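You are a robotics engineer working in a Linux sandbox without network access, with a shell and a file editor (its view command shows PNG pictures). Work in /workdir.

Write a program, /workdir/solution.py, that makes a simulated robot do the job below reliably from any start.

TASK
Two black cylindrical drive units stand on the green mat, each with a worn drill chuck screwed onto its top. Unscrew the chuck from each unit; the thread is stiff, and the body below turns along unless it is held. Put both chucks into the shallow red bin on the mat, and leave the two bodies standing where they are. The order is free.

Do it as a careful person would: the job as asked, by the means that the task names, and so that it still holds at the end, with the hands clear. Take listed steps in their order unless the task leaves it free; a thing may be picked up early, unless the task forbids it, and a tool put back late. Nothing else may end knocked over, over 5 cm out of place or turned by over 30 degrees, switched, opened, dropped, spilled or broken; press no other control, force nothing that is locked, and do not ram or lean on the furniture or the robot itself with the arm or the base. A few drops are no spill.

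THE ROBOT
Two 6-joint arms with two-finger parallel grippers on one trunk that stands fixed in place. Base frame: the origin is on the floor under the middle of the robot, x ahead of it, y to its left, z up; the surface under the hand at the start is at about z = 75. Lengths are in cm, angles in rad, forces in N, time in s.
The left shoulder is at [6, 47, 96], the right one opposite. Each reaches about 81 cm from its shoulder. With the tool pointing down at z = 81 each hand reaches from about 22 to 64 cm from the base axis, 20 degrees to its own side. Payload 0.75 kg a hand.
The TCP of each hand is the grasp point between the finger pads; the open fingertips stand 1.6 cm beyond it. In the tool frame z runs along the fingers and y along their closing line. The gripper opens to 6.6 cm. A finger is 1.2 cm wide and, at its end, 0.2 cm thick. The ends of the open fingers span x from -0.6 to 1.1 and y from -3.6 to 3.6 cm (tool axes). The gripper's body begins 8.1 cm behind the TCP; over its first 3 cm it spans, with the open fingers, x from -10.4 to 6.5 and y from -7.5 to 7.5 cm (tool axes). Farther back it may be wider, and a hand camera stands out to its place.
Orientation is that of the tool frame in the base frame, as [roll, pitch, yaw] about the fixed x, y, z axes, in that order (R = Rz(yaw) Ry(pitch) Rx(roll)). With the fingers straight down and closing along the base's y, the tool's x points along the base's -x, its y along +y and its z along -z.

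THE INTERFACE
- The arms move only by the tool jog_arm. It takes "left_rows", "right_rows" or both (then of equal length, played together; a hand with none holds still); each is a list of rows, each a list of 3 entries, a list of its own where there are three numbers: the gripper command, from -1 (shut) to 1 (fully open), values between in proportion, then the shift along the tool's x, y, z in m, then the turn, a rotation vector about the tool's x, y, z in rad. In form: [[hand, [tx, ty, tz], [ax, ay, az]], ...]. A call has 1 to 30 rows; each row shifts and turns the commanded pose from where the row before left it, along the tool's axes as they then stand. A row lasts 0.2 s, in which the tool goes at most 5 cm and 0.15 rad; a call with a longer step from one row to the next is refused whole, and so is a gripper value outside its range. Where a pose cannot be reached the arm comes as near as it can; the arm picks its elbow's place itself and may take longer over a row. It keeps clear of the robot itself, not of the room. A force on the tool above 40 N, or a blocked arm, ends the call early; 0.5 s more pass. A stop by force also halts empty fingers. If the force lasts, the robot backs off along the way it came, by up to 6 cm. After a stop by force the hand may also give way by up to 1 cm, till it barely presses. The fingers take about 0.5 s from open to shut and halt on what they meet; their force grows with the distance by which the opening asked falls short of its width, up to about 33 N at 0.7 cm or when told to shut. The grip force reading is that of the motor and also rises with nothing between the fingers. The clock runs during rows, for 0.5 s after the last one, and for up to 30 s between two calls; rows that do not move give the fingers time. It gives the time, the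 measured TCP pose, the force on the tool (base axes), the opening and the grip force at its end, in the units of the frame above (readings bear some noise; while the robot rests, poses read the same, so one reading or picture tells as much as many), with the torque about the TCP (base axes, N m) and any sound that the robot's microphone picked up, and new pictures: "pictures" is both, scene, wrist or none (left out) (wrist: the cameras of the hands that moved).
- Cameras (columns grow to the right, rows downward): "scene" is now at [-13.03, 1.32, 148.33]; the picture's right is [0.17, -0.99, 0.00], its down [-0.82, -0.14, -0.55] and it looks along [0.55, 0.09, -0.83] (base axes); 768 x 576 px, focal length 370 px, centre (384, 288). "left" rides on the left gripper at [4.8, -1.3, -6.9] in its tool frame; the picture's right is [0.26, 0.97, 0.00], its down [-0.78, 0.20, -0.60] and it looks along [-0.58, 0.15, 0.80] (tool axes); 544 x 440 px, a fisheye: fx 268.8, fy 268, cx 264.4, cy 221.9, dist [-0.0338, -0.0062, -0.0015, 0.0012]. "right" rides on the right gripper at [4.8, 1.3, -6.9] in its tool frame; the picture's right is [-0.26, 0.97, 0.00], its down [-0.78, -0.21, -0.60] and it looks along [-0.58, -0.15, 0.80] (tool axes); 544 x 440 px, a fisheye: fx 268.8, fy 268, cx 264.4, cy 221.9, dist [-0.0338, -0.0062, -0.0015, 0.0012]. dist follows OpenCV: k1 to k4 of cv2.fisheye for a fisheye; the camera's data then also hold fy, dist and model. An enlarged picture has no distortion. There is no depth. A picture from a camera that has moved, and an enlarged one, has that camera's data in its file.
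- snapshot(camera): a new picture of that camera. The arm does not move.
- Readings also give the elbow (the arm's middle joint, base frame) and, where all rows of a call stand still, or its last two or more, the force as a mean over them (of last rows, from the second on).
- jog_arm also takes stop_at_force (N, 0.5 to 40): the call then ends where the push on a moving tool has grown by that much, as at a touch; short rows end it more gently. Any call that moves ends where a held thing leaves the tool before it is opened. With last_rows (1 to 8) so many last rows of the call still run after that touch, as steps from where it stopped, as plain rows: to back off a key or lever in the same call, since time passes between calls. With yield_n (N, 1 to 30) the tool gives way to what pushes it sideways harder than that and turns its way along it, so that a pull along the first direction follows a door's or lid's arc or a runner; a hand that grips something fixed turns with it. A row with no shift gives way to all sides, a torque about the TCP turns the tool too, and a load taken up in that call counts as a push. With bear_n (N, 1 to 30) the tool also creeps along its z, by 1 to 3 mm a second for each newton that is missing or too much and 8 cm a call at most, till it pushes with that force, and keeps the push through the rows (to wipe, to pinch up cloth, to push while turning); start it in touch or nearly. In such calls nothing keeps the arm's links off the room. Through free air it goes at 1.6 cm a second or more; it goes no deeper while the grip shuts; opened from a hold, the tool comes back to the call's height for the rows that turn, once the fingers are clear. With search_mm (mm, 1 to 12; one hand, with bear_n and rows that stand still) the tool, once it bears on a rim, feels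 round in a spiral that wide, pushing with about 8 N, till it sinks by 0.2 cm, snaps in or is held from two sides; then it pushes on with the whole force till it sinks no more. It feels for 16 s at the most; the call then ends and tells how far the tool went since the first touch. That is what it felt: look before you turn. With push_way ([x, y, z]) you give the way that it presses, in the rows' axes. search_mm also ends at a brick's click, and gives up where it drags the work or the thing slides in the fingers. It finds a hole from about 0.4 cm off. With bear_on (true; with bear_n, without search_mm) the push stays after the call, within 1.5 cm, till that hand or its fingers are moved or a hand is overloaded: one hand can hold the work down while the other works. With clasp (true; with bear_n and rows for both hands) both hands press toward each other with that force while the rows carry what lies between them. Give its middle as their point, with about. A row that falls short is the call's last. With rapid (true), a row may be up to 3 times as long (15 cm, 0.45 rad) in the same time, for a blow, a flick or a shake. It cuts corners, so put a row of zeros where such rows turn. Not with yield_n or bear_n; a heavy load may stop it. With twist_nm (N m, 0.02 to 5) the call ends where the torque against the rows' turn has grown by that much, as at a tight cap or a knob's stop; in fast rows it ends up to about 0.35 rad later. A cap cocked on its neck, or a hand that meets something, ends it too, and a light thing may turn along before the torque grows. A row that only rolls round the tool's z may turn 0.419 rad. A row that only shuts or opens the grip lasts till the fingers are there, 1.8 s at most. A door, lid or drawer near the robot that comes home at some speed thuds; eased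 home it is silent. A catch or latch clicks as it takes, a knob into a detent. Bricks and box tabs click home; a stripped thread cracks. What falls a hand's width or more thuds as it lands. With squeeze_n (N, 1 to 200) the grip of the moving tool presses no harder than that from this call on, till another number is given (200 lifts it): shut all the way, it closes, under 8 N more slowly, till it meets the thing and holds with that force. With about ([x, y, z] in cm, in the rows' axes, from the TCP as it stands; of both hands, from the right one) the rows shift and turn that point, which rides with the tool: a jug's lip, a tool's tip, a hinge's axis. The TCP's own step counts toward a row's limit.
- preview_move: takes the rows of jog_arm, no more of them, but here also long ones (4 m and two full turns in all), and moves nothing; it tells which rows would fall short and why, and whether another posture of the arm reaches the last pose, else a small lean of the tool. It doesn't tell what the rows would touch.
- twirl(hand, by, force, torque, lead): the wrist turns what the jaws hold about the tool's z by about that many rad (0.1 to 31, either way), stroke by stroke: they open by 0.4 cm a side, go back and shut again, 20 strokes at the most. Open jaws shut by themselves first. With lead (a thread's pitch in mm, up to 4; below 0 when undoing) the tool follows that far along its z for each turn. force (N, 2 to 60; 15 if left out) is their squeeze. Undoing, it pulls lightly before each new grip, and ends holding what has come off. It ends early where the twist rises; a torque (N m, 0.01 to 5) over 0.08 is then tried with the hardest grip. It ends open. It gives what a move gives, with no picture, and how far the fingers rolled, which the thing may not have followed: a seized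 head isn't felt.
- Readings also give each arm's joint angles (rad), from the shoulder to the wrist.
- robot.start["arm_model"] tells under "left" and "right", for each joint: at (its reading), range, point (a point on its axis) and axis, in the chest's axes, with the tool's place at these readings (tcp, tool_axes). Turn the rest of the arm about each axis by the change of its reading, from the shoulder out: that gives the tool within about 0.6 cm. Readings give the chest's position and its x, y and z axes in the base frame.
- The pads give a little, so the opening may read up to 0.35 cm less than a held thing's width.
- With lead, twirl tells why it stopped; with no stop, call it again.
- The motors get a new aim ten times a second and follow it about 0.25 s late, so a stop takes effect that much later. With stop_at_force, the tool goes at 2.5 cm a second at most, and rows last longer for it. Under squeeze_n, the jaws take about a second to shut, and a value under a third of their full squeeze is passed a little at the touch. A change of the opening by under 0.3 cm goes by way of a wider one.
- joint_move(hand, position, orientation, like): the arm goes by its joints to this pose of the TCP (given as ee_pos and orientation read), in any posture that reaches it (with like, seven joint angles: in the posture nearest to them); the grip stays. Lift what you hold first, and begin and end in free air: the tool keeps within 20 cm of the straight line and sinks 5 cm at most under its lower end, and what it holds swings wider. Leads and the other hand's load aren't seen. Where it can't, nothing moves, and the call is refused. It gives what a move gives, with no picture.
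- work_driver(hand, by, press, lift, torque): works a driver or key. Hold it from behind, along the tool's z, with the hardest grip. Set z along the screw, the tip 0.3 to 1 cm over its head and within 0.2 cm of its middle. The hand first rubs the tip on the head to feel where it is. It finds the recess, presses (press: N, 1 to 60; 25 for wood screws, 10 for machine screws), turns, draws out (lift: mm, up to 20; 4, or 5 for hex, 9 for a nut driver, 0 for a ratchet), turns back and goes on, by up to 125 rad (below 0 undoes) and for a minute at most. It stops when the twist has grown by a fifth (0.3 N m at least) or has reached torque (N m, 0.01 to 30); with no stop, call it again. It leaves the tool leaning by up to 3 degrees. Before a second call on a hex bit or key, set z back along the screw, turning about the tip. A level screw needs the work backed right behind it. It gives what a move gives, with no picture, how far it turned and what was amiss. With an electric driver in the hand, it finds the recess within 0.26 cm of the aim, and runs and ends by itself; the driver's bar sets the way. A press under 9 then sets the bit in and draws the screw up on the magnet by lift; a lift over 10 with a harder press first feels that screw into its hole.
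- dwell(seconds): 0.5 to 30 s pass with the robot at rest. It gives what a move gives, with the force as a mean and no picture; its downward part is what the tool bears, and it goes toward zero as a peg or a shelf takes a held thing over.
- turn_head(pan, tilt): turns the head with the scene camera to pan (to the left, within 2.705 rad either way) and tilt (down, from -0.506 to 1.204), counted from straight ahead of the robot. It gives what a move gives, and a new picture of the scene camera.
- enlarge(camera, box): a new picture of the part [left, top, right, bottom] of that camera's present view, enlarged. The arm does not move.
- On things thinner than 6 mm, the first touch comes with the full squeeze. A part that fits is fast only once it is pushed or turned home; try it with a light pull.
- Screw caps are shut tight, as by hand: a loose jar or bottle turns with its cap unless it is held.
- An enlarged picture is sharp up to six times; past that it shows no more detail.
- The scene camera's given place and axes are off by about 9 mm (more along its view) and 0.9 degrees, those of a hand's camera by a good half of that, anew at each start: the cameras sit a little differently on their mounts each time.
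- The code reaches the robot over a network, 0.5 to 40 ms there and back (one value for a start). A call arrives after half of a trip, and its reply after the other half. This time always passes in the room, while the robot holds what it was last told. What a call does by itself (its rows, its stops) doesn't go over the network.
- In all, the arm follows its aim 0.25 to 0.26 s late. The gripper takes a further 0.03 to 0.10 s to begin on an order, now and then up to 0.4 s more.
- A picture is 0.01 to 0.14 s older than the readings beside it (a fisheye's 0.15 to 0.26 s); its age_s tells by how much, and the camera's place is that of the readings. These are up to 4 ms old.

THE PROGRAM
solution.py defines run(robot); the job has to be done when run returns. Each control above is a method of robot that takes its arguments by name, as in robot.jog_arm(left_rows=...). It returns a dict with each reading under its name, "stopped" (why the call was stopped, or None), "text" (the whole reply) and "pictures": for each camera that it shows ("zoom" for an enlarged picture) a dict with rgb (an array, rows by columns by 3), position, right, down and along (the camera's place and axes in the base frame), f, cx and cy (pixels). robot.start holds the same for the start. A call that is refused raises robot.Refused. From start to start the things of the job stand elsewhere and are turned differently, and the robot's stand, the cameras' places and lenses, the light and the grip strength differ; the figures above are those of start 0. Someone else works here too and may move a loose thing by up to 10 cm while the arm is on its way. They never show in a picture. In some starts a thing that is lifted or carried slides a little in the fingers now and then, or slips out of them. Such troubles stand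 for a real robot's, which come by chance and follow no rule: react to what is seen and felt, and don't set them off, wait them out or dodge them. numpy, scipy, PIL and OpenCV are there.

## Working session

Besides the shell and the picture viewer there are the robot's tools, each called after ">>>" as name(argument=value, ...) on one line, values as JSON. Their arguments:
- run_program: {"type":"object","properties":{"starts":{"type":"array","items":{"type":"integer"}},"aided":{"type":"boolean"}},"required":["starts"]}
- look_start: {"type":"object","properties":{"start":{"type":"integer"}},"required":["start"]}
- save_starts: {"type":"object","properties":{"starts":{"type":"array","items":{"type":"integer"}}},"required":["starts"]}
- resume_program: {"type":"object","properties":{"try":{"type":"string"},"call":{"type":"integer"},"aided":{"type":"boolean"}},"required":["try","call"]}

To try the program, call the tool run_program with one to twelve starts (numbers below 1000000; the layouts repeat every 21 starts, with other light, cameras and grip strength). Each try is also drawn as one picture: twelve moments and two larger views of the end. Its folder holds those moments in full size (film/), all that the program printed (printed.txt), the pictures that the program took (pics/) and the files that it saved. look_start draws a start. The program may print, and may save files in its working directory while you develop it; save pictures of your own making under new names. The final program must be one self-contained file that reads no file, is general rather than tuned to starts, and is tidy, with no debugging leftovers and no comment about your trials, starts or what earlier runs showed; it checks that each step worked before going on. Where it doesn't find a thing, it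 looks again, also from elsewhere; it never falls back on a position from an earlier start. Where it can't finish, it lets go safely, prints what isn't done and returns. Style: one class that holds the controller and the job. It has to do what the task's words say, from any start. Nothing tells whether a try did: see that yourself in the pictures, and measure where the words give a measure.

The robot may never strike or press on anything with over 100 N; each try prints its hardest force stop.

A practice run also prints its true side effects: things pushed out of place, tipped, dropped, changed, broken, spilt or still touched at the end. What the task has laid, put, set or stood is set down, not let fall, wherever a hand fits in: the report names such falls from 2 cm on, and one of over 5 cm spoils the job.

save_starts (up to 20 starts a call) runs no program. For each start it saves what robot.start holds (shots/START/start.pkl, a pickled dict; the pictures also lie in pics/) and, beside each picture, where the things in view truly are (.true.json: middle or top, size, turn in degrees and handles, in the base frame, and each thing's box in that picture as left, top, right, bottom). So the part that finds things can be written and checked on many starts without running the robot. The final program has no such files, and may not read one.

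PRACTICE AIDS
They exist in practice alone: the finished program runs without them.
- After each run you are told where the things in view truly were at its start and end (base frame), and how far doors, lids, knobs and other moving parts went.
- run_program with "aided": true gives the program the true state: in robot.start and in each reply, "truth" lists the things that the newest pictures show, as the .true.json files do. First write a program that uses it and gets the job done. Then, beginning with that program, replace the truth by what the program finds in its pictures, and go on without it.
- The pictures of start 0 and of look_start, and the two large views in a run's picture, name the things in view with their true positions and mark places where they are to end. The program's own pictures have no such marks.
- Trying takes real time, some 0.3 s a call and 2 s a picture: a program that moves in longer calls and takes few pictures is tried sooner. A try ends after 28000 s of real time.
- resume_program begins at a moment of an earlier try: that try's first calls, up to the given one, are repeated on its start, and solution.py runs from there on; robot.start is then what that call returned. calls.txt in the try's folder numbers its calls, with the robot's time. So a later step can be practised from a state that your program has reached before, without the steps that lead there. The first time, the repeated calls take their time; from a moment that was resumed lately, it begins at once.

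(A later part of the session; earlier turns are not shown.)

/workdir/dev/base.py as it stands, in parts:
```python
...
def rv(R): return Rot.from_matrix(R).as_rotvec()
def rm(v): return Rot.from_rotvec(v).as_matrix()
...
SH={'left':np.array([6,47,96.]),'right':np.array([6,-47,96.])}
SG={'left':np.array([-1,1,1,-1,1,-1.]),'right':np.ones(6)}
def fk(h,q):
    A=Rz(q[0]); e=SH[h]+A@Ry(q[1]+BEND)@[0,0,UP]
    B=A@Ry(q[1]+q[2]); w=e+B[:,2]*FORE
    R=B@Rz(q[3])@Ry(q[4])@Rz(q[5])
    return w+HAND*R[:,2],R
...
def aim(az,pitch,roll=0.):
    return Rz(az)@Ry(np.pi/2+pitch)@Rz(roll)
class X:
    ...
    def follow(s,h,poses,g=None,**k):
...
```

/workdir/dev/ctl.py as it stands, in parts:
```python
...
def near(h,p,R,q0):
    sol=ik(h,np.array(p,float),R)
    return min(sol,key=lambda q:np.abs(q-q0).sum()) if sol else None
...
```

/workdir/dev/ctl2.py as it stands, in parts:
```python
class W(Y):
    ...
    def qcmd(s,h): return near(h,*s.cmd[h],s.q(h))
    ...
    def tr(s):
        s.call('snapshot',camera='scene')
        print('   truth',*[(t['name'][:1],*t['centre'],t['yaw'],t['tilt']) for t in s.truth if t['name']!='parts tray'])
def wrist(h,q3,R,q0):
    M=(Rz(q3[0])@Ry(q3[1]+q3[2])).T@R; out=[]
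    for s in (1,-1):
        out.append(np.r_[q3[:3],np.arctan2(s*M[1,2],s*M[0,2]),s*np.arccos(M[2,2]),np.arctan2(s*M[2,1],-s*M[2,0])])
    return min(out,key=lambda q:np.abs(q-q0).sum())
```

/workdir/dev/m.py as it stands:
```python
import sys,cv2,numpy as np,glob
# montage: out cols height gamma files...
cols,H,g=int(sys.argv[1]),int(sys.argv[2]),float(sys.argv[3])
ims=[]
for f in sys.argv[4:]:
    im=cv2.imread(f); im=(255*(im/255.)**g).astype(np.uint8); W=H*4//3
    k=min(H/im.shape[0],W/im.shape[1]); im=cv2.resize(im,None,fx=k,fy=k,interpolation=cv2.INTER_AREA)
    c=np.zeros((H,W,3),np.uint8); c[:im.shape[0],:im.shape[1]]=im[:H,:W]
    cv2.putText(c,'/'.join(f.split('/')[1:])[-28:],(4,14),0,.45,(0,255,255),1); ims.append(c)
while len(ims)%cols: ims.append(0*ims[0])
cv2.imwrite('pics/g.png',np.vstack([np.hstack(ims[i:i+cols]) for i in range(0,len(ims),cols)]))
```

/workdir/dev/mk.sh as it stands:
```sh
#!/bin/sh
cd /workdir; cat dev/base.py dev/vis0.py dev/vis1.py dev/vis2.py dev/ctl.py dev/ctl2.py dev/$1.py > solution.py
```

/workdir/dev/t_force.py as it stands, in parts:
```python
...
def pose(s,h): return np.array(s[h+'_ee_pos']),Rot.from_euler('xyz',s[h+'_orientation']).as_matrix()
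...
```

```bash
cd /workdir; cat dev/e4.py; python3 dev/t_force.py runs/008_start0 right | cut -c1-170 | head -90
```

```text
def run(robot):
    x=X(robot); rng=np.random.default_rng(1); D=[]
    for h,sg in (('right',1),('left',-1)):
        for base in (np.array([.3*sg,.75,1.3,0,1.0,0]),np.array([.3*sg,.5,1.9,-.5*sg,-.6,.4*sg]),np.array([0,0.,1.7,0,1.4,0])):
            base=base.copy()
            if base[1]>.7: base[1]=.45; base[2]=1.35; base[4]=1.2
            x.jmove(h,None,None,q=base); qc=base.copy()
            D.append((h,qc.copy(),x.q(h),x.s[h+'_ft_force']))
            for k in range(14):
                d=rng.normal(0,1,6)*[.02,.02,.02,.03,.03,.03]*rng.choice([.4,1,2]); d-=(qc-base)*.3
                qc=qc+d; P,Q=fk(h,qc); x.line(h,P,Q,hold=(2 if k%2 else 0))
                D.append((h,qc.copy(),x.q(h),x.s[h+'_ft_force']))
            x.call('dwell',seconds=3); D.append((h,qc.copy(),x.q(h),x.s[h+'_ft_force']))
    pickle.dump(D,open('D.pkl','wb'))
1 jog_a 2.8 q [0.297, 0.443, 1.358] lead [  4.   7.  -8. -14.  -9.   7.] tau_w [-0.04  2.63 -1.83] tau_tcp [-0.1  -1.62 -6.08] T [-0.06, 0.36, 0.0] 
2 jog_a 3.6 q [0.297, 0.449, 1.356] lead [  6.   8.  -5. -15.   3.   9.] tau_w [ 0.49  1.87 -0.55] tau_tcp [ 0.53  0.17 -2.25] T [0.11, -0.17, -0.01] 
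3 jog_a 4.7 q [0.318, 0.461, 1.361] lead [  7.   8.   1. -11.   8.   3.] tau_w [0.26 1.79 1.07] tau_tcp [0.15 2.02 1.32] T [0.02, -0.36, -0.04] 
4 jog_a 5.5 q [0.314, 0.463, 1.361] lead [ -0.  -7.   7. -10.  -4.   2.] tau_w [-0.2   0.93  2.06] tau_tcp [-0.22  2.37  3.5 ] T [-0.17, 0.29, 0.02] 
5 jog_a 6.6 q [0.312, 0.463, 1.365] lead [ -2. -12.  12.  -6. -11.   2.] tau_w [-0.3   0.32  2.13] tau_tcp [-0.46  2.57  4.46] T [-0.18, 0.33, 0.02] 
6 jog_a 7.3 q [0.305, 0.461, 1.365] lead [ -1. -19.   6.  -9.   3.  -2.] tau_w [-0.47 -1.59  0.72] tau_tcp [-0.39  0.6   2.91] T [0.02, -0.3, -0.05] 
7 jog_a 8.9 q [0.38, 0.466, 1.382] lead [  5.   5.  10. -13.  -7.   7.] tau_w [0.37 2.13 2.05] tau_tcp [0.51 2.82 2.78] T [-0.06, 0.34, 0.0] 
8 jog_a 10.0 q [0.365, 0.449, 1.361] lead [ -0. -32. -12. -11.  -5.   7.] tau_w [-0.4  -3.   -1.88] tau_tcp [-0.51 -3.7  -2.57] T [-0.13, 0.34, 0.08] 
9 jog_a 11.2 q [0.346, 0.447, 1.361] lead [  0. -30.  -0. -13.   4.   2.] tau_w [-0.31 -4.02 -0.22] tau_tcp [-0.19 -1.57  2.11] T [0.03, -0.35, -0.01] 
10 jog_a 11.9 q [0.34, 0.447, 1.363] lead [ -3. -24.   2. -10.   5.   4.] tau_w [-0.03 -3.3   1.35] tau_tcp [0.01 0.8  5.45] T [0.19, -0.31, -0.03] 
11 jog_a 13.1 q [0.319, 0.445, 1.367] lead [  0. -13.  -2. -13.  -2.   4.] tau_w [-0.32 -1.72  1.55] tau_tcp [-0.32  0.89  4.  ] T [0.01, 0.32, -0.01] 
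12 jog_a 13.8 q [0.309, 0.445, 1.374] lead [ -5.  -3.   2. -10.   8.  -1.] tau_w [ 0.15 -0.07  1.61] tau_tcp [0.1  2.19 3.87] T [0.22, -0.28, -0.04] 
13 jog_a 14.9 q [0.272, 0.464, 1.377] lead [ -1.  11.   2. -13.  -3.  -0.] tau_w [-0.53  2.3   2.02] tau_tcp [0.17 3.01 2.77] T [-0.18, 0.33, -0.02] 
14 jog_a 15.7 q [0.272, 0.464, 1.377] lead [  6.  -1.  -1. -13.  -3.   5.] tau_w [0.18 0.85 1.63] tau_tcp [0.13 1.84 2.61] T [-0.18, 0.32, 0.08] 
15 jog_a 16.8 q [0.286, 0.464, 1.377] lead [  4. -10. -10. -10.   5.   8.] tau_w [ 0.4  -0.82 -1.53] tau_tcp [ 0.25 -1.92 -2.98] T [0.03, -0.37, 0.03] 
16 dwell 20.4 q [0.286, 0.464, 1.375] lead [  3.  -9.  -7. -11.   4.  10.] tau_w [ 0.3  -0.77 -1.42] tau_tcp [ 0.21 -1.22 -1.96] T [-0.01, -0.28, 0.02] 
17 jog_a 23.4 q [0.3, 0.49, 1.894] lead [ -0.   9.   7. -14. -11.   3.] tau_w [-0.37  2.39  1.87] tau_tcp [-0.23  3.46  2.94] T [-0.09, 0.19, -0.16] 
18 jog_a 24.4 q [0.309, 0.49, 1.897] lead [  2.   5.  -6.   5. -15. -13.] tau_w [-0.22  1.8  -1.12] tau_tcp [-0.8   2.   -0.91] T [-0.27, 0.25, -0.03] 
19 jog_a 25.7 q [0.284, 0.496, 1.888] lead [-5.  8. -8. -0. -1. -9.] tau_w [-0.1   1.76 -2.73] tau_tcp [-2.04  2.53 -2.16] T [0.24, -0.28, 0.03] 
20 jog_a 26.4 q [0.293, 0.497, 1.887] lead [  1.   9.  -8.  -4.   3. -15.] tau_w [ 0.42  1.99 -2.44] tau_tcp [-0.25  2.42 -2.  ] T [0.22, -0.2, 0.03] 
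21 jog_a 27.6 q [0.297, 0.497, 1.887] lead [  1.   4.   5.  -2.   4. -10.] tau_w [0.23 1.29 1.1 ] tau_tcp [0.86 1.88 1.94] T [0.12, -0.07, 0.01] 
22 jog_a 28.3 q [0.298, 0.497, 1.894] lead [  3.  -4.   7.   9.  -3. -23.] tau_w [0.25 0.73 1.92] tau_tcp [0.78 1.1  2.29] T [-0.23, 0.28, -0.04] 
23 jog_a 29.7 q [0.353, 0.497, 1.885] lead [  0. -21. -12.   0.  -7. -14.] tau_w [ 0.29 -2.3  -2.1 ] tau_tcp [ 0.96 -3.71 -3.51] T [-0.14, 0.09, 0.02] 
24 jog_a 30.4 q [0.333, 0.497, 1.885] lead [ -4.  -5. -10.  -2.   4. -13.] tau_w [-0.02 -0.58 -2.62] tau_tcp [-0.72 -1.07 -3.11] T [0.22, -0.23, 0.14] 
25 jog_a 31.8 q [0.286, 0.496, 1.847] lead [ -3.  -1. -10.  14.  -3. -20.] tau_w [-0.16  0.15 -2.66] tau_tcp [-0.68 -0.79 -3.56] T [0.24, -0.26, 0.06] 
26 jog_a 32.5 q [0.286, 0.496, 1.847] lead [ 2.  4.  6.  3. -7. -8.] tau_w [0.4  1.49 2.07] tau_tcp [0.93 2.23 2.8 ] T [-0.28, 0.25, -0.05] 
27 jog_a 34.0 q [0.321, 0.496, 1.836] lead [  3. -19. -10.   5.  -5. -14.] tau_w [-0.05 -1.72 -2.06] tau_tcp [-0.15 -3.58 -3.48] T [-0.21, 0.23, -0.21] 
28 jog_a 35.0 q [0.298, 0.494, 1.817] lead [ -4.  -8. -11.   9.  -0. -17.] tau_w [ 0.38 -0.59 -2.43] tau_tcp [-0.15 -1.2  -3.03] T [0.12, -0.23, 0.16] 
29 jog_a 36.1 q [0.298, 0.496, 1.836] lead [ -1.   2.   2.   2.  -0. -14.] tau_w [-0.13  0.81  2.05] tau_tcp [0.52 1.45 2.67] T [-0.12, 0.16, 0.01] 
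30 jog_a 36.9 q [0.298, 0.496, 1.854] lead [ -3.  -0.   5.   5.  -2. -20.] tau_w [-0.24  0.62  2.1 ] tau_tcp [0.01 1.41 2.88] T [-0.02, -0.02, 0.06] 
31 jog_a 38.2 q [0.276, 0.478, 1.894] lead [ -2. -27.   2.  11.  -0. -25.] tau_w [ 0.12 -4.01  1.59] tau_tcp [ 0.84 -5.    0.73] T [0.13, -0.25, 0.17] 
32 dwell 41.7 q [0.276, 0.476, 1.897] lead [ -2. -26.  -0.  12.   1. -25.] tau_w [ 0.13 -3.87  1.25] tau_tcp [ 0.69 -4.51  0.15] T [0.06, -0.16, 0.13] 
33 jog_a 43.3 q [0.202, 0.379, 1.859] lead [-203. -378. -158.  476. 1432. -470.] tau_w [ 1.27 -3.29 -1.94] tau_tcp [ 1.7  -4.32 -2.96] T [0.15, -0.27, 0.08] 
34 jog_a 44.0 q [0.199, 0.377, 1.836] lead [-218. -320. -119.  307. 1389. -335.] tau_w [ 1.44 -0.7  -1.93] tau_tcp [ 1.83 -1.71 -2.94] T [0.1, -0.25, 0.17] 
35 jog_a 45.2 q [0.208, 0.379, 1.855] lead [-217. -347. -118.  346. 1412. -334.] tau_w [-0.55 -3.15  1.78] tau_tcp [-0.73 -2.53  2.74] T [-0.2, 0.35, -0.08] 
36 jog_a 46.0 q [0.199, 0.37, 1.864] lead [-219. -340. -137.  448. 1431. -441.] tau_w [-0.94 -3.47  1.88] tau_tcp [-1.11 -2.69  2.65] T [-0.04, 0.12, -0.06] 
37 jog_a 47.3 q [0.164, 0.346, 1.876] lead [-222. -309. -185.  395. 1443. -410.] tau_w [-0.46 -3.35  2.03] tau_tcp [-0.09 -2.97  2.37] T [-0.19, 0.32, -0.12] 
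38 jog_a 48.0 q [0.159, 0.339, 1.899] lead [-219. -319. -196.  342. 1474. -378.] tau_w [-0.73 -4.03  1.32] tau_tcp [-0.91 -3.43  1.91] T [0.17, -0.25, 0.04] 
39 jog_a 49.2 q [0.133, 0.304, 1.951] lead [-221. -308. -257.  309. 1514. -365.] tau_w [-0.43 -3.26  2.1 ] tau_tcp [-0.66 -3.15  2.2 ] T [-0.1, 0.37, -0.12] 
40 jog_a 49.9 q [0.162, 0.291, 1.963] lead [-208. -301. -270.  123. 1520. -164.] tau_w [ 0.41 -3.45  1.85] tau_tcp [ 0.66 -2.86  2.44] T [-0.05, 0.02, 0.03] 
41 jog_a 51.1 q [0.162, 0.286, 1.977] lead [-218. -308. -276.  265. 1531. -294.] tau_w [-0.71 -3.47  1.99] tau_tcp [-0.89 -3.11  2.44] T [-0.06, 0.31, -0.08] 
42 jog_a 51.8 q [0.175, 0.283, 1.977] lead [-210. -295. -288.  289. 1536. -297.] tau_w [ 0.14 -3.99 -0.02] tau_tcp [ 0.26 -4.09 -0.13] T [0.16, -0.35, 0.05] 
43 jog_a 53.0 q [0.183, 0.278, 1.977] lead [-210. -285. -298.  413. 1540. -395.] tau_w [ 0.15 -3.76 -0.09] tau_tcp [-0.2  -3.88 -0.17] T [0.1, -0.15, 0.03] 
44 jog_a 53.9 q [0.202, 0.278, 1.977] lead [-208. -291. -285.  277. 1527. -265.] tau_w [ 0.51 -3.1   0.28] tau_tcp [ 0.74 -2.93  0.46] T [0.07, -0.31, 0.09] 
45 jog_a 55.0 q [0.211, 0.278, 1.977] lead [-211. -290. -291.  198. 1534. -184.] tau_w [ 0.48 -3.59  1.23] tau_tcp [ 0.8  -2.86  2.64] T [0.02, -0.11, 0.07] 
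46 jog_a 56.0 q [0.183, 0.246, 1.979] lead [-217. -229. -358.  -79. 1529.   22.] tau_w [ 0.2  -3.66 -0.43] tau_tcp [ 0.26 -3.89 -0.67] T [0.01, -0.36, 0.03] 
47 jog_a 57.1 q [0.187, 0.244, 1.974] lead [-212. -227. -336.  -88. 1516.   40.] tau_w [ 0.29 -1.35 -2.68] tau_tcp [ 0.6  -2.67 -4.11] T [-0.02, -0.3, -0.01] 
48 dwell 60.7 q [0.188, 0.244, 1.97] lead [-212. -227. -332.  -90. 1516.   43.] tau_w [ 0.32 -1.07 -2.16] tau_tcp [ 0.77 -1.98 -2.66] T [0.03, -0.21, 0.0] 
64 dwell 81.9 q [0.19, 0.243, 1.965] lead [-213. -224. -328.  -59. 1516.   13.] tau_w [ 0.24 -0.61 -0.2 ] tau_tcp [ 0.19 -1.04 -0.48] T [-0.04, -0.11, 0.03] 
80 dwell 103.3 q [0.19, 0.241, 1.963] lead [-214. -223. -326.  -72. 1513.   24.] tau_w [ 0.15 -0.39 -0.05] tau_tcp [ 0.14 -0.9  -0.54] T [-0.04, 0.02, 0.03] 
96 dwell 124.2 q [0.19, 0.241, 1.963] lead [-215. -222. -327.  -90. 1515.   42.] tau_w [ 0.07 -0.25 -0.01] tau_tcp [-0.07 -0.45 -0.28] T [0.0, 0.01, 0.04] 
```

```bash
cd /workdir; cat >> dev/ctl2.py <<'EOF'
def tw(s,h):
    q=np.delete(np.array(s[h+'_joint angles']),2)*SG[h]
    def w(q): p,R=fk(h,q); return (p-HAND*R[:,2])/100
    J=np.array([(w(q+d)-w(q))/1e-5 for d in np.eye(6)[:3]*1e-5]).T
    return -J.T@np.array(s.get(h+'_mean force',s[h+'_ft_force']))
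def rep(s,h,tag='',Q=None):
    p,R=s.pose(h); print('  ',tag,len(s.log)-1,h,'t',s.s['clock'],'p',p,'q',np.round(s.q(h),3).tolist(),'qmiss',None if Q is None else np.round((s.q(h)-Q)*1000),'F',s.s[h+'_ft_force'],'tau',tw(s.s,h),'lead',np.round((s.qcmd(h)-s.q(h))*1000),'w',s.s[h+'_grip_width'])
W.rep=rep
EOF
cat > dev/e8.py <<'EOF'
def run(robot):
    x=W(robot); h='right'; x.g[h]=-1; x.rep(h); R=x.pose(h)[1]
    for i in range(14):
        q=x.qcmd(h); q=wrist(h,q+[0,-.015,-.015 if i<2 else -.002,0,0,0],R,q)
        x.follow(h,[fk(h,q)]*3); x.rep(h)
        if i%3==2: x.tr()
    for sp in (.01,.02,.03):
        for sg in (-1,1):
            q=x.qcmd(h); x.follow(h,[fk(h,wrist(h,q+[0,sg*sp*k,0,0,0,0],R,q)) for k in range(1,7)]); x.rep(h,'speed %s'%(sg*sp))
EOF
dev/mk.sh e8
```

```text
(no output)
```

>>> resume_program(try="runs/011_start0", call=19, aided=true)

```text
start 0: the program ran to its end; ended at 46 s after 24 calls; force stops 4, the hardest at 40 N; side effects: drive is still touched; picture: runs/012_start0/film.png
truly, at the start (base frame, cm): drive unit middle [59.9, 4.7, 78.6], turned -162.0 degrees; keyless chuck middle [59.9, 4.7, 85.5], turned -162.0 degrees; parts bin middle [39.7, 8.3, 77.3], turned -131.0 degrees; drive unit middle [59.8, -4.4, 78.6], turned -159.0 degrees; keyless chuck middle [59.8, -4.4, 85.5], turned -159.0 degrees
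truly, at the end (base frame, cm): drive unit middle [59.9, 4.7, 78.6], turned -162.0 degrees; keyless chuck middle [59.9, 4.7, 85.5], turned -162.0 degrees; parts bin middle [39.7, 8.3, 77.3], turned -131.0 degrees; drive unit middle [59.6, -4.4, 78.7], turned -158.0 degrees; keyless chuck middle [59.7, -4.3, 85.6], turned -158.0 degrees; parts tray middle [100.0, -15.0, 83.0], turned 90.0 degrees
, 7.8, -27.3] tau [ -0.14 -12.87  -3.73] lead [  1. -83. -11.  -6.  -1.   7.] w 4.26
   >> 18 jog_arm stopped in row 3 (right hand): the force on the tool passed its limit at 40 N (the readings are from after the stop); the commanded pose is now the measured one
   STOPPED stopped in row 3 (right hand): the force on the tool passed its limit at 40 N (the readings are from after the stop); the commanded pose is now the measured one
    18 right t 36.9 p [57.53 -2.11 79.87] q [0.661, 0.963, 1.325, -0.632, -0.321, 0.515] qmiss None F [-0.4, -0.8, -0.6] tau [ -0.24 -14.94  -3.73] lead [ 1.  1.  1.  2. -4.  0.] w 4.26
   speed -0.01 19 right t 38.6 p [57.81 -1.94 80.64] q [0.661, 0.962, 1.326, -0.56, -0.356, 0.44] qmiss None F [15.1, 14.0, -22.6] tau [-0.9  -9.91 -1.06] lead [  1. -58.   0.  -1.  -6.   4.] w 4.26
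   speed 0.01 20 right t 40.4 p [58.13 -1.71 81.55] q [0.661, 0.963, 1.326, -0.492, -0.4, 0.365] qmiss None F [4.1, 3.5, -0.4] tau [-0.12  0.2   0.97] lead [  1.   1.   0.   5. -14.   0.] w 4.26
   >> 21 jog_arm stopped in row 6 (right hand): the force on the tool passed its limit at 40 N (the readings are from after the stop); the commanded pose is now the measured one
   STOPPED stopped in row 6 (right hand): the force on the tool passed its limit at 40 N (the readings are from after the stop); the commanded pose is now the measured one
   speed -0.02 21 right t 42.1 p [57.56 -2.16 79.91] q [0.661, 0.962, 1.328, -0.618, -0.323, 0.501] qmiss None F [1.6, -0.3, -2.2] tau [ 0.62 -1.03 -0.28] lead [ 1.  0.  0. -2. -0.  2.] w 4.26
   speed 0.02 22 right t 43.9 p [58.16 -1.68 79.95] q [0.661, 1.031, 1.321, -0.375, -0.541, 0.255] qmiss None F [-16.6, -14.6, 22.1] tau [0.67 8.69 0.05] lead [  1.  51.   7. -11.  18.  -3.] w 4.26
   speed -0.03 23 right t 45.6 p [57.72 -2.04 79.99] q [0.661, 0.976, 1.33, -0.532, -0.377, 0.414] qmiss None F [21.2, 17.7, -28.5] tau [ -0.48 -12.1   -0.79] lead [  1. -74.  -2. -28.  15.  30.] w 4.23
   >> 24 jog_arm stopped in row 2 (right hand): the force on the tool passed its limit at 40 N (the readings are from after the stop); the commanded pose is now the measured one
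   STOPPED stopped in row 2 (right hand): the force on the tool passed its limit at 40 N (the readings are from after the stop); the commanded pose is now the measured one
   speed 0.03 24 right t 46.4 p [57.73 -2.04 79.93] q [0.661, 0.977, 1.332, -0.529, -0.377, 0.41] qmiss None F [-3.4, -3.5, 0.3] tau [ 0.34 -0.25 -0.91] lead [ 0. -0. -2. -1. -0.  2.] w 4.23
```

```bash
cd /workdir; cut -c1-260 runs/012_start0/printed.txt
```

```text
    0 right t 20.4 p [57.66 -2.09 80.04] q [0.66, 0.988, 1.351, -0.442, -0.457, 0.314] qmiss None F [14.7, 12.5, -5.7] tau [-0.16 -1.71  2.54] lead [ 0. -1. -1. -2.  0.  3.] w 4.27
    1 right t 21.6 p [57.61 -2.14 79.99] q [0.66, 0.981, 1.351, -0.469, -0.438, 0.342] qmiss None F [2.5, 1.0, -6.9] tau [ 0.43 -3.22 -0.82] lead [  0.  -9. -16.  -3.   8.   5.] w 4.26
    2 right t 22.7 p [57.59 -2.06 80.02] q [0.661, 0.977, 1.344, -0.499, -0.408, 0.372] qmiss None F [-1.1, -2.2, -9.1] tau [ 0.53 -4.65 -2.48] lead [ -1. -20. -24.  -5.   4.  10.] w 4.26
    3 right t 23.9 p [57.6  -2.01 80.02] q [0.661, 0.976, 1.339, -0.518, -0.394, 0.393] qmiss None F [2.1, 1.4, -13.1] tau [ 0.62 -6.39 -2.5 ] lead [ -1. -34. -21.  -6.   5.  11.] w 4.26
   truth ('d', 59.9, 4.7, 78.6, -162.0, 0) ('k', 59.9, 4.7, 85.5, -162.0, 0) ('p', 39.7, 8.3, 77.3, -131.0, 0) ('d', 59.5, -4.2, 78.7, -159.0, 1) ('k', 59.6, -4.1, 85.6, -159.0, 1)
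    5 right t 25.1 p [57.57 -2.02 79.98] q [0.661, 0.972, 1.337, -0.536, -0.38, 0.414] qmiss None F [8.8, 7.6, -18.9] tau [ 0.31 -8.44 -2.05] lead [ -1. -45. -21.  -9.   6.  13.] w 4.26
    6 right t 26.3 p [57.52 -2.   79.94] q [0.661, 0.97, 1.335, -0.559, -0.368, 0.433] qmiss None F [14.0, 10.7, -24.9] tau [ -0.02 -10.62  -1.99] lead [ -1. -58. -21. -10.   8.  19.] w 4.26
    7 right t 27.4 p [57.52 -1.99 79.94] q [0.661, 0.969, 1.332, -0.579, -0.354, 0.456] qmiss None F [18.2, 14.1, -29.5] tau [  0.21 -12.27  -2.04] lead [ -1. -72. -20. -15.   9.  23.] w 4.26
   truth ('d', 59.9, 4.7, 78.6, -162.0, 0) ('k', 59.9, 4.7, 85.5, -162.0, 0) ('p', 39.7, 8.3, 77.3, -131.0, 0) ('d', 59.4, -4.3, 78.6, -158.0, 0) ('k', 59.5, -4.3, 85.5, -158.0, 0)
   >> 9 jog_arm stopped in row 3 (right hand): the force on the tool passed its limit at 40 N (the readings are from after the stop); the commanded pose is now the measured one
   STOPPED stopped in row 3 (right hand): the force on the tool passed its limit at 40 N (the readings are from after the stop); the commanded pose is now the measured one
    9 right t 28.6 p [57.47 -1.96 79.84] q [0.661, 0.969, 1.328, -0.609, -0.346, 0.482] qmiss None F [0.0, -0.9, -0.5] tau [ -0.28 -13.52  -2.04] lead [ 1.  1. -1.  0. -1.  1.] w 4.26
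    10 right t 29.7 p [58.   -1.78 81.01] q [0.661, 0.969, 1.328, -0.497, -0.394, 0.375] qmiss None F [2.3, 1.6, -4.7] tau [-0.14 -1.95 -0.37] lead [  1. -14.  -3.  -0. -11.   1.] w 4.26
    11 right t 30.9 p [57.94 -1.82 80.87] q [0.661, 0.969, 1.328, -0.51, -0.389, 0.389] qmiss None F [2.3, 2.5, -10.3] tau [-0.18 -4.63 -1.48] lead [  1. -29.  -5.  -7.  -1.   9.] w 4.26
   truth ('d', 59.9, 4.7, 78.6, -162.0, 0) ('k', 59.9, 4.7, 85.5, -162.0, 0) ('p', 39.7, 8.3, 77.3, -131.0, 0) ('d', 59.8, -4.1, 79.5, -159.0, 3) ('k', 59.6, -4.3, 86.4, -159.0, 3)
    13 right t 32.1 p [57.83 -1.9  80.62] q [0.661, 0.967, 1.328, -0.534, -0.374, 0.415] qmiss None F [5.2, 5.3, -14.7] tau [-0.46 -7.05 -2.23] lead [  1. -42.  -7.  -4.  -1.   6.] w 4.26
    14 right t 33.2 p [57.78 -1.94 80.44] q [0.661, 0.965, 1.328, -0.555, -0.36, 0.436] qmiss None F [5.2, 4.7, -17.5] tau [-0.14 -8.84 -2.76] lead [  1. -55.  -9.  -6.  -1.   9.] w 4.26
    15 right t 34.4 p [57.71 -2.02 80.25] q [0.661, 0.965, 1.328, -0.578, -0.346, 0.461] qmiss None F [12.6, 9.2, -25.1] tau [ -0.21 -11.3   -2.68] lead [  1. -70. -11.  -8.  -1.  11.] w 4.26
   truth ('d', 59.9, 4.7, 78.6, -162.0, 0) ('k', 59.9, 4.7, 85.5, -162.0, 0) ('p', 39.7, 8.3, 77.3, -131.0, 0) ('d', 59.6, -4.3, 78.9, -159.0, 1) ('k', 59.6, -4.4, 85.8, -159.0, 1)
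    17 right t 35.6 p [57.61 -2.08 80.03] q [0.661, 0.963, 1.326, -0.607, -0.332, 0.494] qmiss None F [8.7, 7.8, -27.3] tau [ -0.14 -12.87  -3.73] lead [  1. -83. -11.  -6.  -1.   7.] w 4.26
   >> 18 jog_arm stopped in row 3 (right hand): the force on the tool passed its limit at 40 N (the readings are from after the stop); the commanded pose is now the measured one
   STOPPED stopped in row 3 (right hand): the force on the tool passed its limit at 40 N (the readings are from after the stop); the commanded pose is now the measured one
    18 right t 36.9 p [57.53 -2.11 79.87] q [0.661, 0.963, 1.325, -0.632, -0.321, 0.515] qmiss None F [-0.4, -0.8, -0.6] tau [ -0.24 -14.94  -3.73] lead [ 1.  1.  1.  2. -4.  0.] w 4.26
   speed -0.01 19 right t 38.6 p [57.81 -1.94 80.64] q [0.661, 0.962, 1.326, -0.56, -0.356, 0.44] qmiss None F [15.1, 14.0, -22.6] tau [-0.9  -9.91 -1.06] lead [  1. -58.   0.  -1.  -6.   4.] w 4.26
   speed 0.01 20 right t 40.4 p [58.13 -1.71 81.55] q [0.661, 0.963, 1.326, -0.492, -0.4, 0.365] qmiss None F [4.1, 3.5, -0.4] tau [-0.12  0.2   0.97] lead [  1.   1.   0.   5. -14.   0.] w 4.26
   >> 21 jog_arm stopped in row 6 (right hand): the force on the tool passed its limit at 40 N (the readings are from after the stop); the commanded pose is now the measured one
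   STOPPED stopped in row 6 (right hand): the force on the tool passed its limit at 40 N (the readings are from after the stop); the commanded pose is now the measured one
   speed -0.02 21 right t 42.1 p [57.56 -2.16 79.91] q [0.661, 0.962, 1.328, -0.618, -0.323, 0.501] qmiss None F [1.6, -0.3, -2.2] tau [ 0.62 -1.03 -0.28] lead [ 1.  0.  0. -2. -0.  2.] w 4.26
   speed 0.02 22 right t 43.9 p [58.16 -1.68 79.95] q [0.661, 1.031, 1.321, -0.375, -0.541, 0.255] qmiss None F [-16.6, -14.6, 22.1] tau [0.67 8.69 0.05] lead [  1.  51.   7. -11.  18.  -3.] w 4.26
   speed -0.03 23 right t 45.6 p [57.72 -2.04 79.99] q [0.661, 0.976, 1.33, -0.532, -0.377, 0.414] qmiss None F [21.2, 17.7, -28.5] tau [ -0.48 -12.1   -0.79] lead [  1. -74.  -2. -28.  15.  30.] w 4.23
   >> 24 jog_arm stopped in row 2 (right hand): the force on the tool passed its limit at 40 N (the readings are from after the stop); the commanded pose is now the measured one
   STOPPED stopped in row 2 (right hand): the force on the tool passed its limit at 40 N (the readings are from after the stop); the commanded pose is now the measured one
   speed 0.03 24 right t 46.4 p [57.73 -2.04 79.93] q [0.661, 0.977, 1.332, -0.529, -0.377, 0.41] qmiss None F [-3.4, -3.5, 0.3] tau [ 0.34 -0.25 -0.91] lead [ 0. -0. -2. -1. -0.  2.] w 4.23
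```

```bash
cd /workdir; cat >> dev/ctl2.py <<'EOF'
KJ=np.array([100,155,230.]); 
def steer(s,h,qs,up=(-.5,-4.,-2.1),dn=(.5,2.3,2.1),step=1.5,hold=1,g=None,tag='',**k):
    q=s.q(h); t0=tw(s.s,h); t=t0.copy(); lead0=s.qcmd(h)-q; wl=lead0[3:].copy(); poses=[]
    for Q in qs:
        a,b=fk(h,q),fk(h,Q); n=int(max(np.linalg.norm(a[0]-b[0])/step,np.abs(Q-q).max()/.08))+1; d=(Q-q)/n
        for i in range(n):
            q=q+d; t=np.where(d[:3]>0,np.maximum(t,np.minimum(dn,t+10*KJ*d[:3])),np.minimum(t,np.maximum(up,t+10*KJ*d[:3])))
            poses.append(fk(h,q+np.r_[lead0[:3]+(t-t0)/KJ,wl]))
    out=[]; a=s.cmd[h]
    for b in poses:
        v=rv(a[1].T@b[1]); m=int(max(np.linalg.norm(b[0]-a[0])/4.8,np.linalg.norm(v)/.145))+1
        out+=[(a[0]+(b[0]-a[0])*t,a[1]@rm(v*t)) for t in np.arange(1,m+1)/m]; a=b
    r=s.follow(h,out+[out[-1]]*hold,g,**k); s.rep(h,tag,qs[-1]); return r
W.steer=steer
def grav(h,q,m=.5):
    p,R=fk(h,q); rad=np.array([np.cos(q[0]),np.sin(q[0]),0])
    return 6.41*np.sin(q[1]+.19)+3.88*np.sin(q[1]+q[2])+.82*R[:,2]@rad+m*.0981*(p-SH[h])@rad
EOF
cat > dev/e9.py <<'EOF'
def run(robot):
    x=W(robot); h='right'; x.g[h]=-1; x.rep(h); p,R=x.pose(h); q=x.q(h)
    rad=np.array([np.cos(q[0]),np.sin(q[0]),0]); L=dict(up=(-.5,-7,-3.7),dn=(.5,-.7,.5))
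    x.steer(h,[near(h,p-rad*d,R,q) for d in range(1,11)],step=1,tag='drag'); x.tr()
    p,R=x.pose(h); x.steer(h,[near(h,p+Z*d,R,x.q(h)) for d in range(1,16)],step=1,tag='lift',**L); x.tr()
    q=x.q(h); x.steer(h,[q+[.35-q[0],0,0,0,0,0]],**L); R=aim(.35+.45,np.radians(20))
    for q1 in (.5,.65,.8,.9):
        for q2 in np.arange(2.15-q1,.5,-.12):
            q=wrist(h,np.array([.35,q1,q2]),R,x.q(h))
            if fk(h,q)[0][2]<84: continue
            q0=x.q(h); x.steer(h,[wrist(h,q0+(q-q0)*t,R,q0) for t in (.25,.5,.75,1)],tag='go',**L)
            a=x.q(h); x.steer(h,[a+[0,-.05,-.01,0,0,0]],step=1,tag='try',**L)
            print('RESULT q',a[1:3],'r',np.linalg.norm((x.pose(h)[0]-SH[h])[:2]),'G %.2f'%grav(h,a),'moved %.0f'%(1000*(x.q(h)-a)[1]))
            if (x.q(h)-a)[1]>-.012:
                q0=x.q(h); x.steer(h,[q0+[0,.003,0,0,0,0]],**L); break
    x.tr()
EOF
dev/mk.sh e9
```

```text
(no output)
```

>>> resume_program(try="runs/011_start0", call=19, aided=true)

```text
start 0: the program ran to its end; ended at 69 s after 26 calls; force stops 2, the hardest at 45 N; side effects: drive was pushed out of place; drive is still touched; drive does not stay where it was left; drive/cap does not stay where it was left; picture: runs/013_start0/film.png
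truly, at the start (base frame, cm): drive unit middle [59.9, 4.7, 78.6], turned -162.0 degrees; keyless chuck middle [59.9, 4.7, 85.5], turned -162.0 degrees; parts bin middle [39.7, 8.3, 77.3], turned -131.0 degrees; drive unit middle [59.8, -4.4, 78.6], turned -159.0 degrees; keyless chuck middle [59.8, -4.4, 85.5], turned -159.0 degrees
truly, at the end (base frame, cm): drive unit middle [59.9, 4.7, 78.6], turned -162.0 degrees; keyless chuck middle [59.9, 4.7, 85.5], turned -162.0 degrees; parts bin middle [39.7, 8.3, 77.3], turned -131.0 degrees; drive unit middle [71.0, -19.0, 87.6], turned -161.0 degrees; keyless chuck middle [70.3, -19.4, 94.5], turned -161.0 degrees; parts tray middle [100.0, -15.0, 83.0], turned 90.0 degrees; parts bin middle [99.0, -10.0, 117.1], turned 88.0 degrees
] w 4.18
   try 18 right t 58.0 p [ 66.23 -16.95  98.24] q [0.339, 0.627, 1.367, -1.424, -0.435, 1.241] qmiss [ -3.  43.  -4. -26.   0.  26.] F [19.2, 8.3, -23.3] tau [ -0.72 -13.37  -3.8 ] lead [ -2. -89. -19. -11.  -8.  13.] w 4.18
RESULT q [0.63 1.38] r 67.31014336636048 G 12.17 moved -7
    19 right t 59.0 p [ 66.28 -16.96  98.39] q [0.339, 0.627, 1.367, -1.412, -0.436, 1.227] qmiss [  0.  -3.   0.  12.  -1. -14.] F [4.1, 2.6, -15.8] tau [-0.54 -8.27 -3.74] lead [ -2. -56. -19. -23.  -7.  27.] w 4.18
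   go 20 right t 61.3 p [ 66.76 -15.7   90.16] q [0.358, 0.789, 1.344, -1.176, -0.449, 0.976] qmiss [  8. -11.  -6. -14.  13.  19.] F [-17.2, -7.5, 2.5] tau [ 0.51  1.44 -2.36] lead [ -0.   4. -13. -10. -20.   8.] w 4.18
   try 21 right t 63.1 p [ 67.07 -15.41  91.16] q [0.36, 0.787, 1.326, -1.175, -0.456, 0.974] qmiss [ 2. 48. -8.  1. -7. -2.] F [22.0, 9.4, -27.1] tau [ -0.54 -14.22  -3.26] lead [ -2. -98. -10. -11. -13.  10.] w 4.19
RESULT q [0.79 1.34] r 68.75662149931452 G 12.63 moved -2
    22 right t 64.0 p [ 67.14 -15.43  91.29] q [0.36, 0.787, 1.326, -1.161, -0.456, 0.958] qmiss [  0.  -3.   0.  14.   0. -16.] F [7.9, 1.0, -17.5] tau [ 0.94 -9.07 -3.3 ] lead [ -2. -65. -10. -25. -13.  26.] w 4.19
   go 23 right t 65.8 p [ 68.63 -16.28  87.65] q [0.339, 0.885, 1.25, -1.178, -0.459, 0.974] qmiss [-11. -15.   0. -16.   3.  17.] F [-19.2, -7.0, 4.4] tau [ 0.11  1.97 -2.16] lead [ -5.   4. -12.  -9. -16.   9.] w 4.19
   >> 24 jog_arm stopped in row 6 (right hand): the force on the tool passed its limit at 40 N (the readings are from after the stop); the commanded pose is now the measured one
   STOPPED stopped in row 6 (right hand): the force on the tool passed its limit at 40 N (the readings are from after the stop); the commanded pose is now the measured one
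   try 24 right t 67.8 p [ 69.13 -16.25  88.6 ] q [0.337, 0.883, 1.23, -1.173, -0.461, 0.967] qmiss [ -2.  48. -10.   5.  -2.  -7.] F [-2.9, -1.2, -1.9] tau [ 0.09 -1.03 -0.97] lead [-1.  1.  0.  0. -1.  1.] w 4.19
RESULT q [0.89 1.25] r 70.22079036866504 G 13.01 moved -2
    25 right t 68.7 p [ 69.17 -16.26  88.62] q [0.337, 0.885, 1.23, -1.162, -0.461, 0.955] qmiss [  0.  -1.   0.  11.   0. -12.] F [1.7, 0.7, 0.9] tau [-0.05  0.49  0.52] lead [ -1.   4.   0. -11.  -1.  13.] w 4.19
   truth ('d', 59.9, 4.7, 78.6, -162.0, 0) ('k', 59.9, 4.7, 85.5, -162.0, 0) ('p', 39.7, 8.3, 77.3, -131.0, 0) ('d', 71.0, -19.0, 87.6, -161.0, 6) ('k', 70.3, -19.4, 94.5, -161.0, 6) ('p', 99.0, -10.0, 117.1, 88.0, 0)
```

```bash
cd /workdir; cut -c1-240 runs/013_start0/printed.txt
```

```text
    0 right t 20.4 p [57.66 -2.09 80.04] q [0.66, 0.988, 1.351, -0.442, -0.457, 0.314] qmiss None F [14.7, 12.5, -5.7] tau [-0.16 -1.71  2.54] lead [ 0. -1. -1. -2.  0.  3.] w 4.27
   drag 1 right t 24.6 p [49.38 -7.86 80.13] q [0.668, 0.778, 1.854, -0.29, -0.73, 0.129] qmiss [ 8. -7.  2. -5.  8.  2.] F [13.2, 10.5, -12.7] tau [-0.03 -3.55  2.56] lead [-4. -8. -3.  3. -8.  0.] w 4.27
   truth ('d', 59.9, 4.7, 78.6, -162.0, 0) ('k', 59.9, 4.7, 85.5, -162.0, 0) ('p', 39.7, 8.3, 77.3, -131.0, 0) ('d', 51.2, -9.9, 78.6, -158.0, 1) ('k', 51.2, -9.8, 85.5, -158.0, 1)
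   lift 3 right t 30.5 p [49.3  -7.58 96.91] q [0.672, 0.372, 1.88, -0.506, -0.417, 0.382] qmiss [  3. -24.   0.   7. -19.  -8.] F [0.1, -0.9, -15.9] tau [ 0.3  -6.29 -3.8 ] lead [ -1.  -6. -30.  -5.  11.   9.] w 4.27
   truth ('d', 59.9, 4.7, 78.6, -162.0, 0) ('k', 59.9, 4.7, 85.5, -162.0, 0) ('p', 39.7, 8.3, 77.3, -131.0, 0) ('d', 51.3, -9.6, 95.5, -158.0, 2) ('k', 51.0, -9.7, 102.4, -158.0, 2)
    5 right t 33.9 p [ 59.77 -23.61  97.59] q [0.34, 0.363, 1.873, -0.536, -0.417, 0.422] qmiss [-10.  -9.  -7. -30.   0.  40.] F [-5.1, -0.5, -12.5] tau [-0.49 -4.61 -3.87] lead [  1.   3. -23.  25.  11. -31.] w 4.27
   go 6 right t 36.7 p [ 60.93 -17.83  96.82] q [0.358, 0.492, 1.655, -1.127, -0.466, 0.915] qmiss [  8.  -8.   5.  35.  -4. -42.] F [-18.1, -8.3, -1.3] tau [ 0.64  0.87 -3.57] lead [  2.  36. -28. -10.  15.  11.] w 4.27
   try 7 right t 38.2 p [ 61.03 -17.77 100.39] q [0.358, 0.442, 1.642, -1.133, -0.466, 0.922] qmiss [ 0.  0. -3. -6.  0.  7.] F [0.6, 1.4, -13.7] tau [-0.49 -6.18 -3.43] lead [  2. -15. -26.  -4.  15.   4.] w 4.27
RESULT q [0.49 1.66] r 62.3112654341091 G 11.02 moved -50
   go 8 right t 40.2 p [ 62.65 -17.41 100.37] q [0.353, 0.487, 1.532, -1.374, -0.433, 1.196] qmiss [  3. -13.   2.  31.  -6. -29.] F [-18.9, -8.0, -2.7] tau [ 0.45  0.95 -3.4 ] lead [ -1.  34. -29. -35.  21.  33.] w 4.27
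   try 9 right t 41.7 p [ 62.64 -17.74 104.06] q [0.347, 0.435, 1.52, -1.391, -0.433, 1.211] qmiss [ -6.  -2.  -2. -17.   0.  15.] F [1.7, 1.4, -12.3] tau [-0.34 -5.92 -3.19] lead [  5. -16. -28. -18.  21.  18.] w 4.26
RESULT q [0.49 1.53] r 63.75137018135376 G 11.32 moved -52
   go 10 right t 43.7 p [ 63.88 -16.8  103.96] q [0.358, 0.482, 1.412, -1.642, -0.414, 1.489] qmiss [  8. -18.   2.  29.   9. -28.] F [-20.7, -7.9, -3.5] tau [ 0.07  1.5  -3.11] lead [  6.  36. -32. -46.  12.  45.] w 4.26
   try 11 right t 45.2 p [ 63.76 -16.79 105.89] q [0.358, 0.457, 1.401, -1.66, -0.414, 1.517] qmiss [  0.  25.  -1. -18.   0.  28.] F [14.6, 5.3, -18.4] tau [  0.07 -11.17  -3.97] lead [  6. -44. -34. -28.  12.  17.] w 4.21
RESULT q [0.48 1.41] r 65.18329310490535 G 11.55 moved -25
   >> 12 jog_arm stopped in row 5 (right hand): the force on the tool passed its limit at 45 N (the readings are from after the stop); the commanded pose is now the measured one
   STOPPED stopped in row 5 (right hand): the force on the tool passed its limit at 45 N (the readings are from after the stop); the commanded pose is now the measured one
   go 12 right t 46.7 p [ 63.69 -16.92 105.57] q [0.353, 0.464, 1.372, -1.824, -0.447, 1.691] qmiss [   3.  -36.   82.   98.    3. -103.] F [8.3, 1.8, 0.7] tau [ 0.56 -1.04  0.86] lead [-1. -1. -0.  3.  1. -3.] w 4.21
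   try 13 right t 48.3 p [ 63.68 -16.81 105.7 ] q [0.354, 0.463, 1.372, -1.81, -0.442, 1.695] qmiss [ 1. 49. 10. 14.  5.  4.] F [17.6, 6.8, -20.9] tau [ -0.13 -13.05  -4.57] lead [ -2. -88. -30. -11.  -4.  -7.] w 4.21
RESULT q [0.46 1.37] r 65.1031374051973 G 11.50 moved -1
    14 right t 49.2 p [ 63.68 -16.82 105.66] q [0.354, 0.463, 1.374, -1.81, -0.442, 1.691] qmiss [ 0. -3.  2.  0.  0. -4.] F [0.0, 1.1, -15.7] tau [-0.49 -7.55 -4.51] lead [ -2. -55. -32. -11.  -4.  -3.] w 4.21
   go 15 right t 52.6 p [ 64.56 -16.94  94.5 ] q [0.354, 0.635, 1.487, -1.148, -0.449, 0.93] qmiss [  4. -15. -13.  14.  13. -27.] F [1.6, 2.4, 2.0] tau [-0.82  0.85  0.88] lead [ -6.   4.   3. -25. -17.  24.] w 4.18
   try 16 right t 54.3 p [ 64.76 -16.88  98.25] q [0.354, 0.586, 1.477, -1.143, -0.45, 0.925] qmiss [ 0.  1.  0.  5. -1. -5.] F [1.9, 0.2, -12.8] tau [ 0.23 -6.28 -3.12] lead [ -6. -48. -17. -30. -16.  29.] w 4.18
RESULT q [0.64 1.49] r 66.02993260635664 G 11.92 moved -49
   go 17 right t 56.5 p [ 66.01 -16.81  97.34] q [0.342, 0.634, 1.381, -1.398, -0.435, 1.215] qmiss [ -8. -16.   1.   7.  -8. -10.] F [-20.4, -6.9, -1.8] tau [-0.17  0.77 -3.26] lead [ -5.   4. -21. -37.  -8.  39.] w 4.18
   try 18 right t 58.0 p [ 66.23 -16.95  98.24] q [0.339, 0.627, 1.367, -1.424, -0.435, 1.241] qmiss [ -3.  43.  -4. -26.   0.  26.] F [19.2, 8.3, -23.3] tau [ -0.72 -13.37  -3.8 ] lead [ -2. -89. -19. -11.  -8.  13.] w 4.18
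RESULT q [0.63 1.38] r 67.31014336636048 G 12.17 moved -7
    19 right t 59.0 p [ 66.28 -16.96  98.39] q [0.339, 0.627, 1.367, -1.412, -0.436, 1.227] qmiss [  0.  -3.   0.  12.  -1. -14.] F [4.1, 2.6, -15.8] tau [-0.54 -8.27 -3.74] lead [ -2. -56. -19. -23.  -7.  27.] w 4.18
   go 20 right t 61.3 p [ 66.76 -15.7   90.16] q [0.358, 0.789, 1.344, -1.176, -0.449, 0.976] qmiss [  8. -11.  -6. -14.  13.  19.] F [-17.2, -7.5, 2.5] tau [ 0.51  1.44 -2.36] lead [ -0.   4. -13. -10. -20.   8.] w 4.18
   try 21 right t 63.1 p [ 67.07 -15.41  91.16] q [0.36, 0.787, 1.326, -1.175, -0.456, 0.974] qmiss [ 2. 48. -8.  1. -7. -2.] F [22.0, 9.4, -27.1] tau [ -0.54 -14.22  -3.26] lead [ -2. -98. -10. -11. -13.  10.] w 4.19
RESULT q [0.79 1.34] r 68.75662149931452 G 12.63 moved -2
    22 right t 64.0 p [ 67.14 -15.43  91.29] q [0.36, 0.787, 1.326, -1.161, -0.456, 0.958] qmiss [  0.  -3.   0.  14.   0. -16.] F [7.9, 1.0, -17.5] tau [ 0.94 -9.07 -3.3 ] lead [ -2. -65. -10. -25. -13.  26.] w 4.19
   go 23 right t 65.8 p [ 68.63 -16.28  87.65] q [0.339, 0.885, 1.25, -1.178, -0.459, 0.974] qmiss [-11. -15.   0. -16.   3.  17.] F [-19.2, -7.0, 4.4] tau [ 0.11  1.97 -2.16] lead [ -5.   4. -12.  -9. -16.   9.] w 4.19
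   >> 24 jog_arm stopped in row 6 (right hand): the force on the tool passed its limit at 40 N (the readings are from after the stop); the commanded pose is now the measured one
   STOPPED stopped in row 6 (right hand): the force on the tool passed its limit at 40 N (the readings are from after the stop); the commanded pose is now the measured one
   try 24 right t 67.8 p [ 69.13 -16.25  88.6 ] q [0.337, 0.883, 1.23, -1.173, -0.461, 0.967] qmiss [ -2.  48. -10.   5.  -2.  -7.] F [-2.9, -1.2, -1.9] tau [ 0.09 -1.03 -0.97] lead [-1.  1.  0.  0. -1.  1.] w 4.19
RESULT q [0.89 1.25] r 70.22079036866504 G 13.01 moved -2
    25 right t 68.7 p [ 69.17 -16.26  88.62] q [0.337, 0.885, 1.23, -1.162, -0.461, 0.955] qmiss [  0.  -1.   0.  11.   0. -12.] F [1.7, 0.7, 0.9] tau [-0.05  0.49  0.52] lead [ -1.   4.   0. -11.  -1.  13.] w 4.19
   truth ('d', 59.9, 4.7, 78.6, -162.0, 0) ('k', 59.9, 4.7, 85.5, -162.0, 0) ('p', 39.7, 8.3, 77.3, -131.0, 0) ('d', 71.0, -19.0, 87.6, -161.0, 6) ('k', 70.3, -19.4, 94.5, -161.0, 6) ('p', 99.0, -10.0, 117.1, 88.0, 0)
```

```bash
cd /workdir; python3 dev/m.py 3 440 0.7 runs/011_start0/p017_zoom.png runs/011_start0/p038_zoom.png runs/011_start0/p043_zoom.png runs/011_start0/p030_left.png runs/011_start0/p036_left.png runs/011_start0/p044_left.png runs/011_start0/fit030.png runs/011_start0/fit036.png runs/011_start0/fit044.png
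```

```text
(no output)
```

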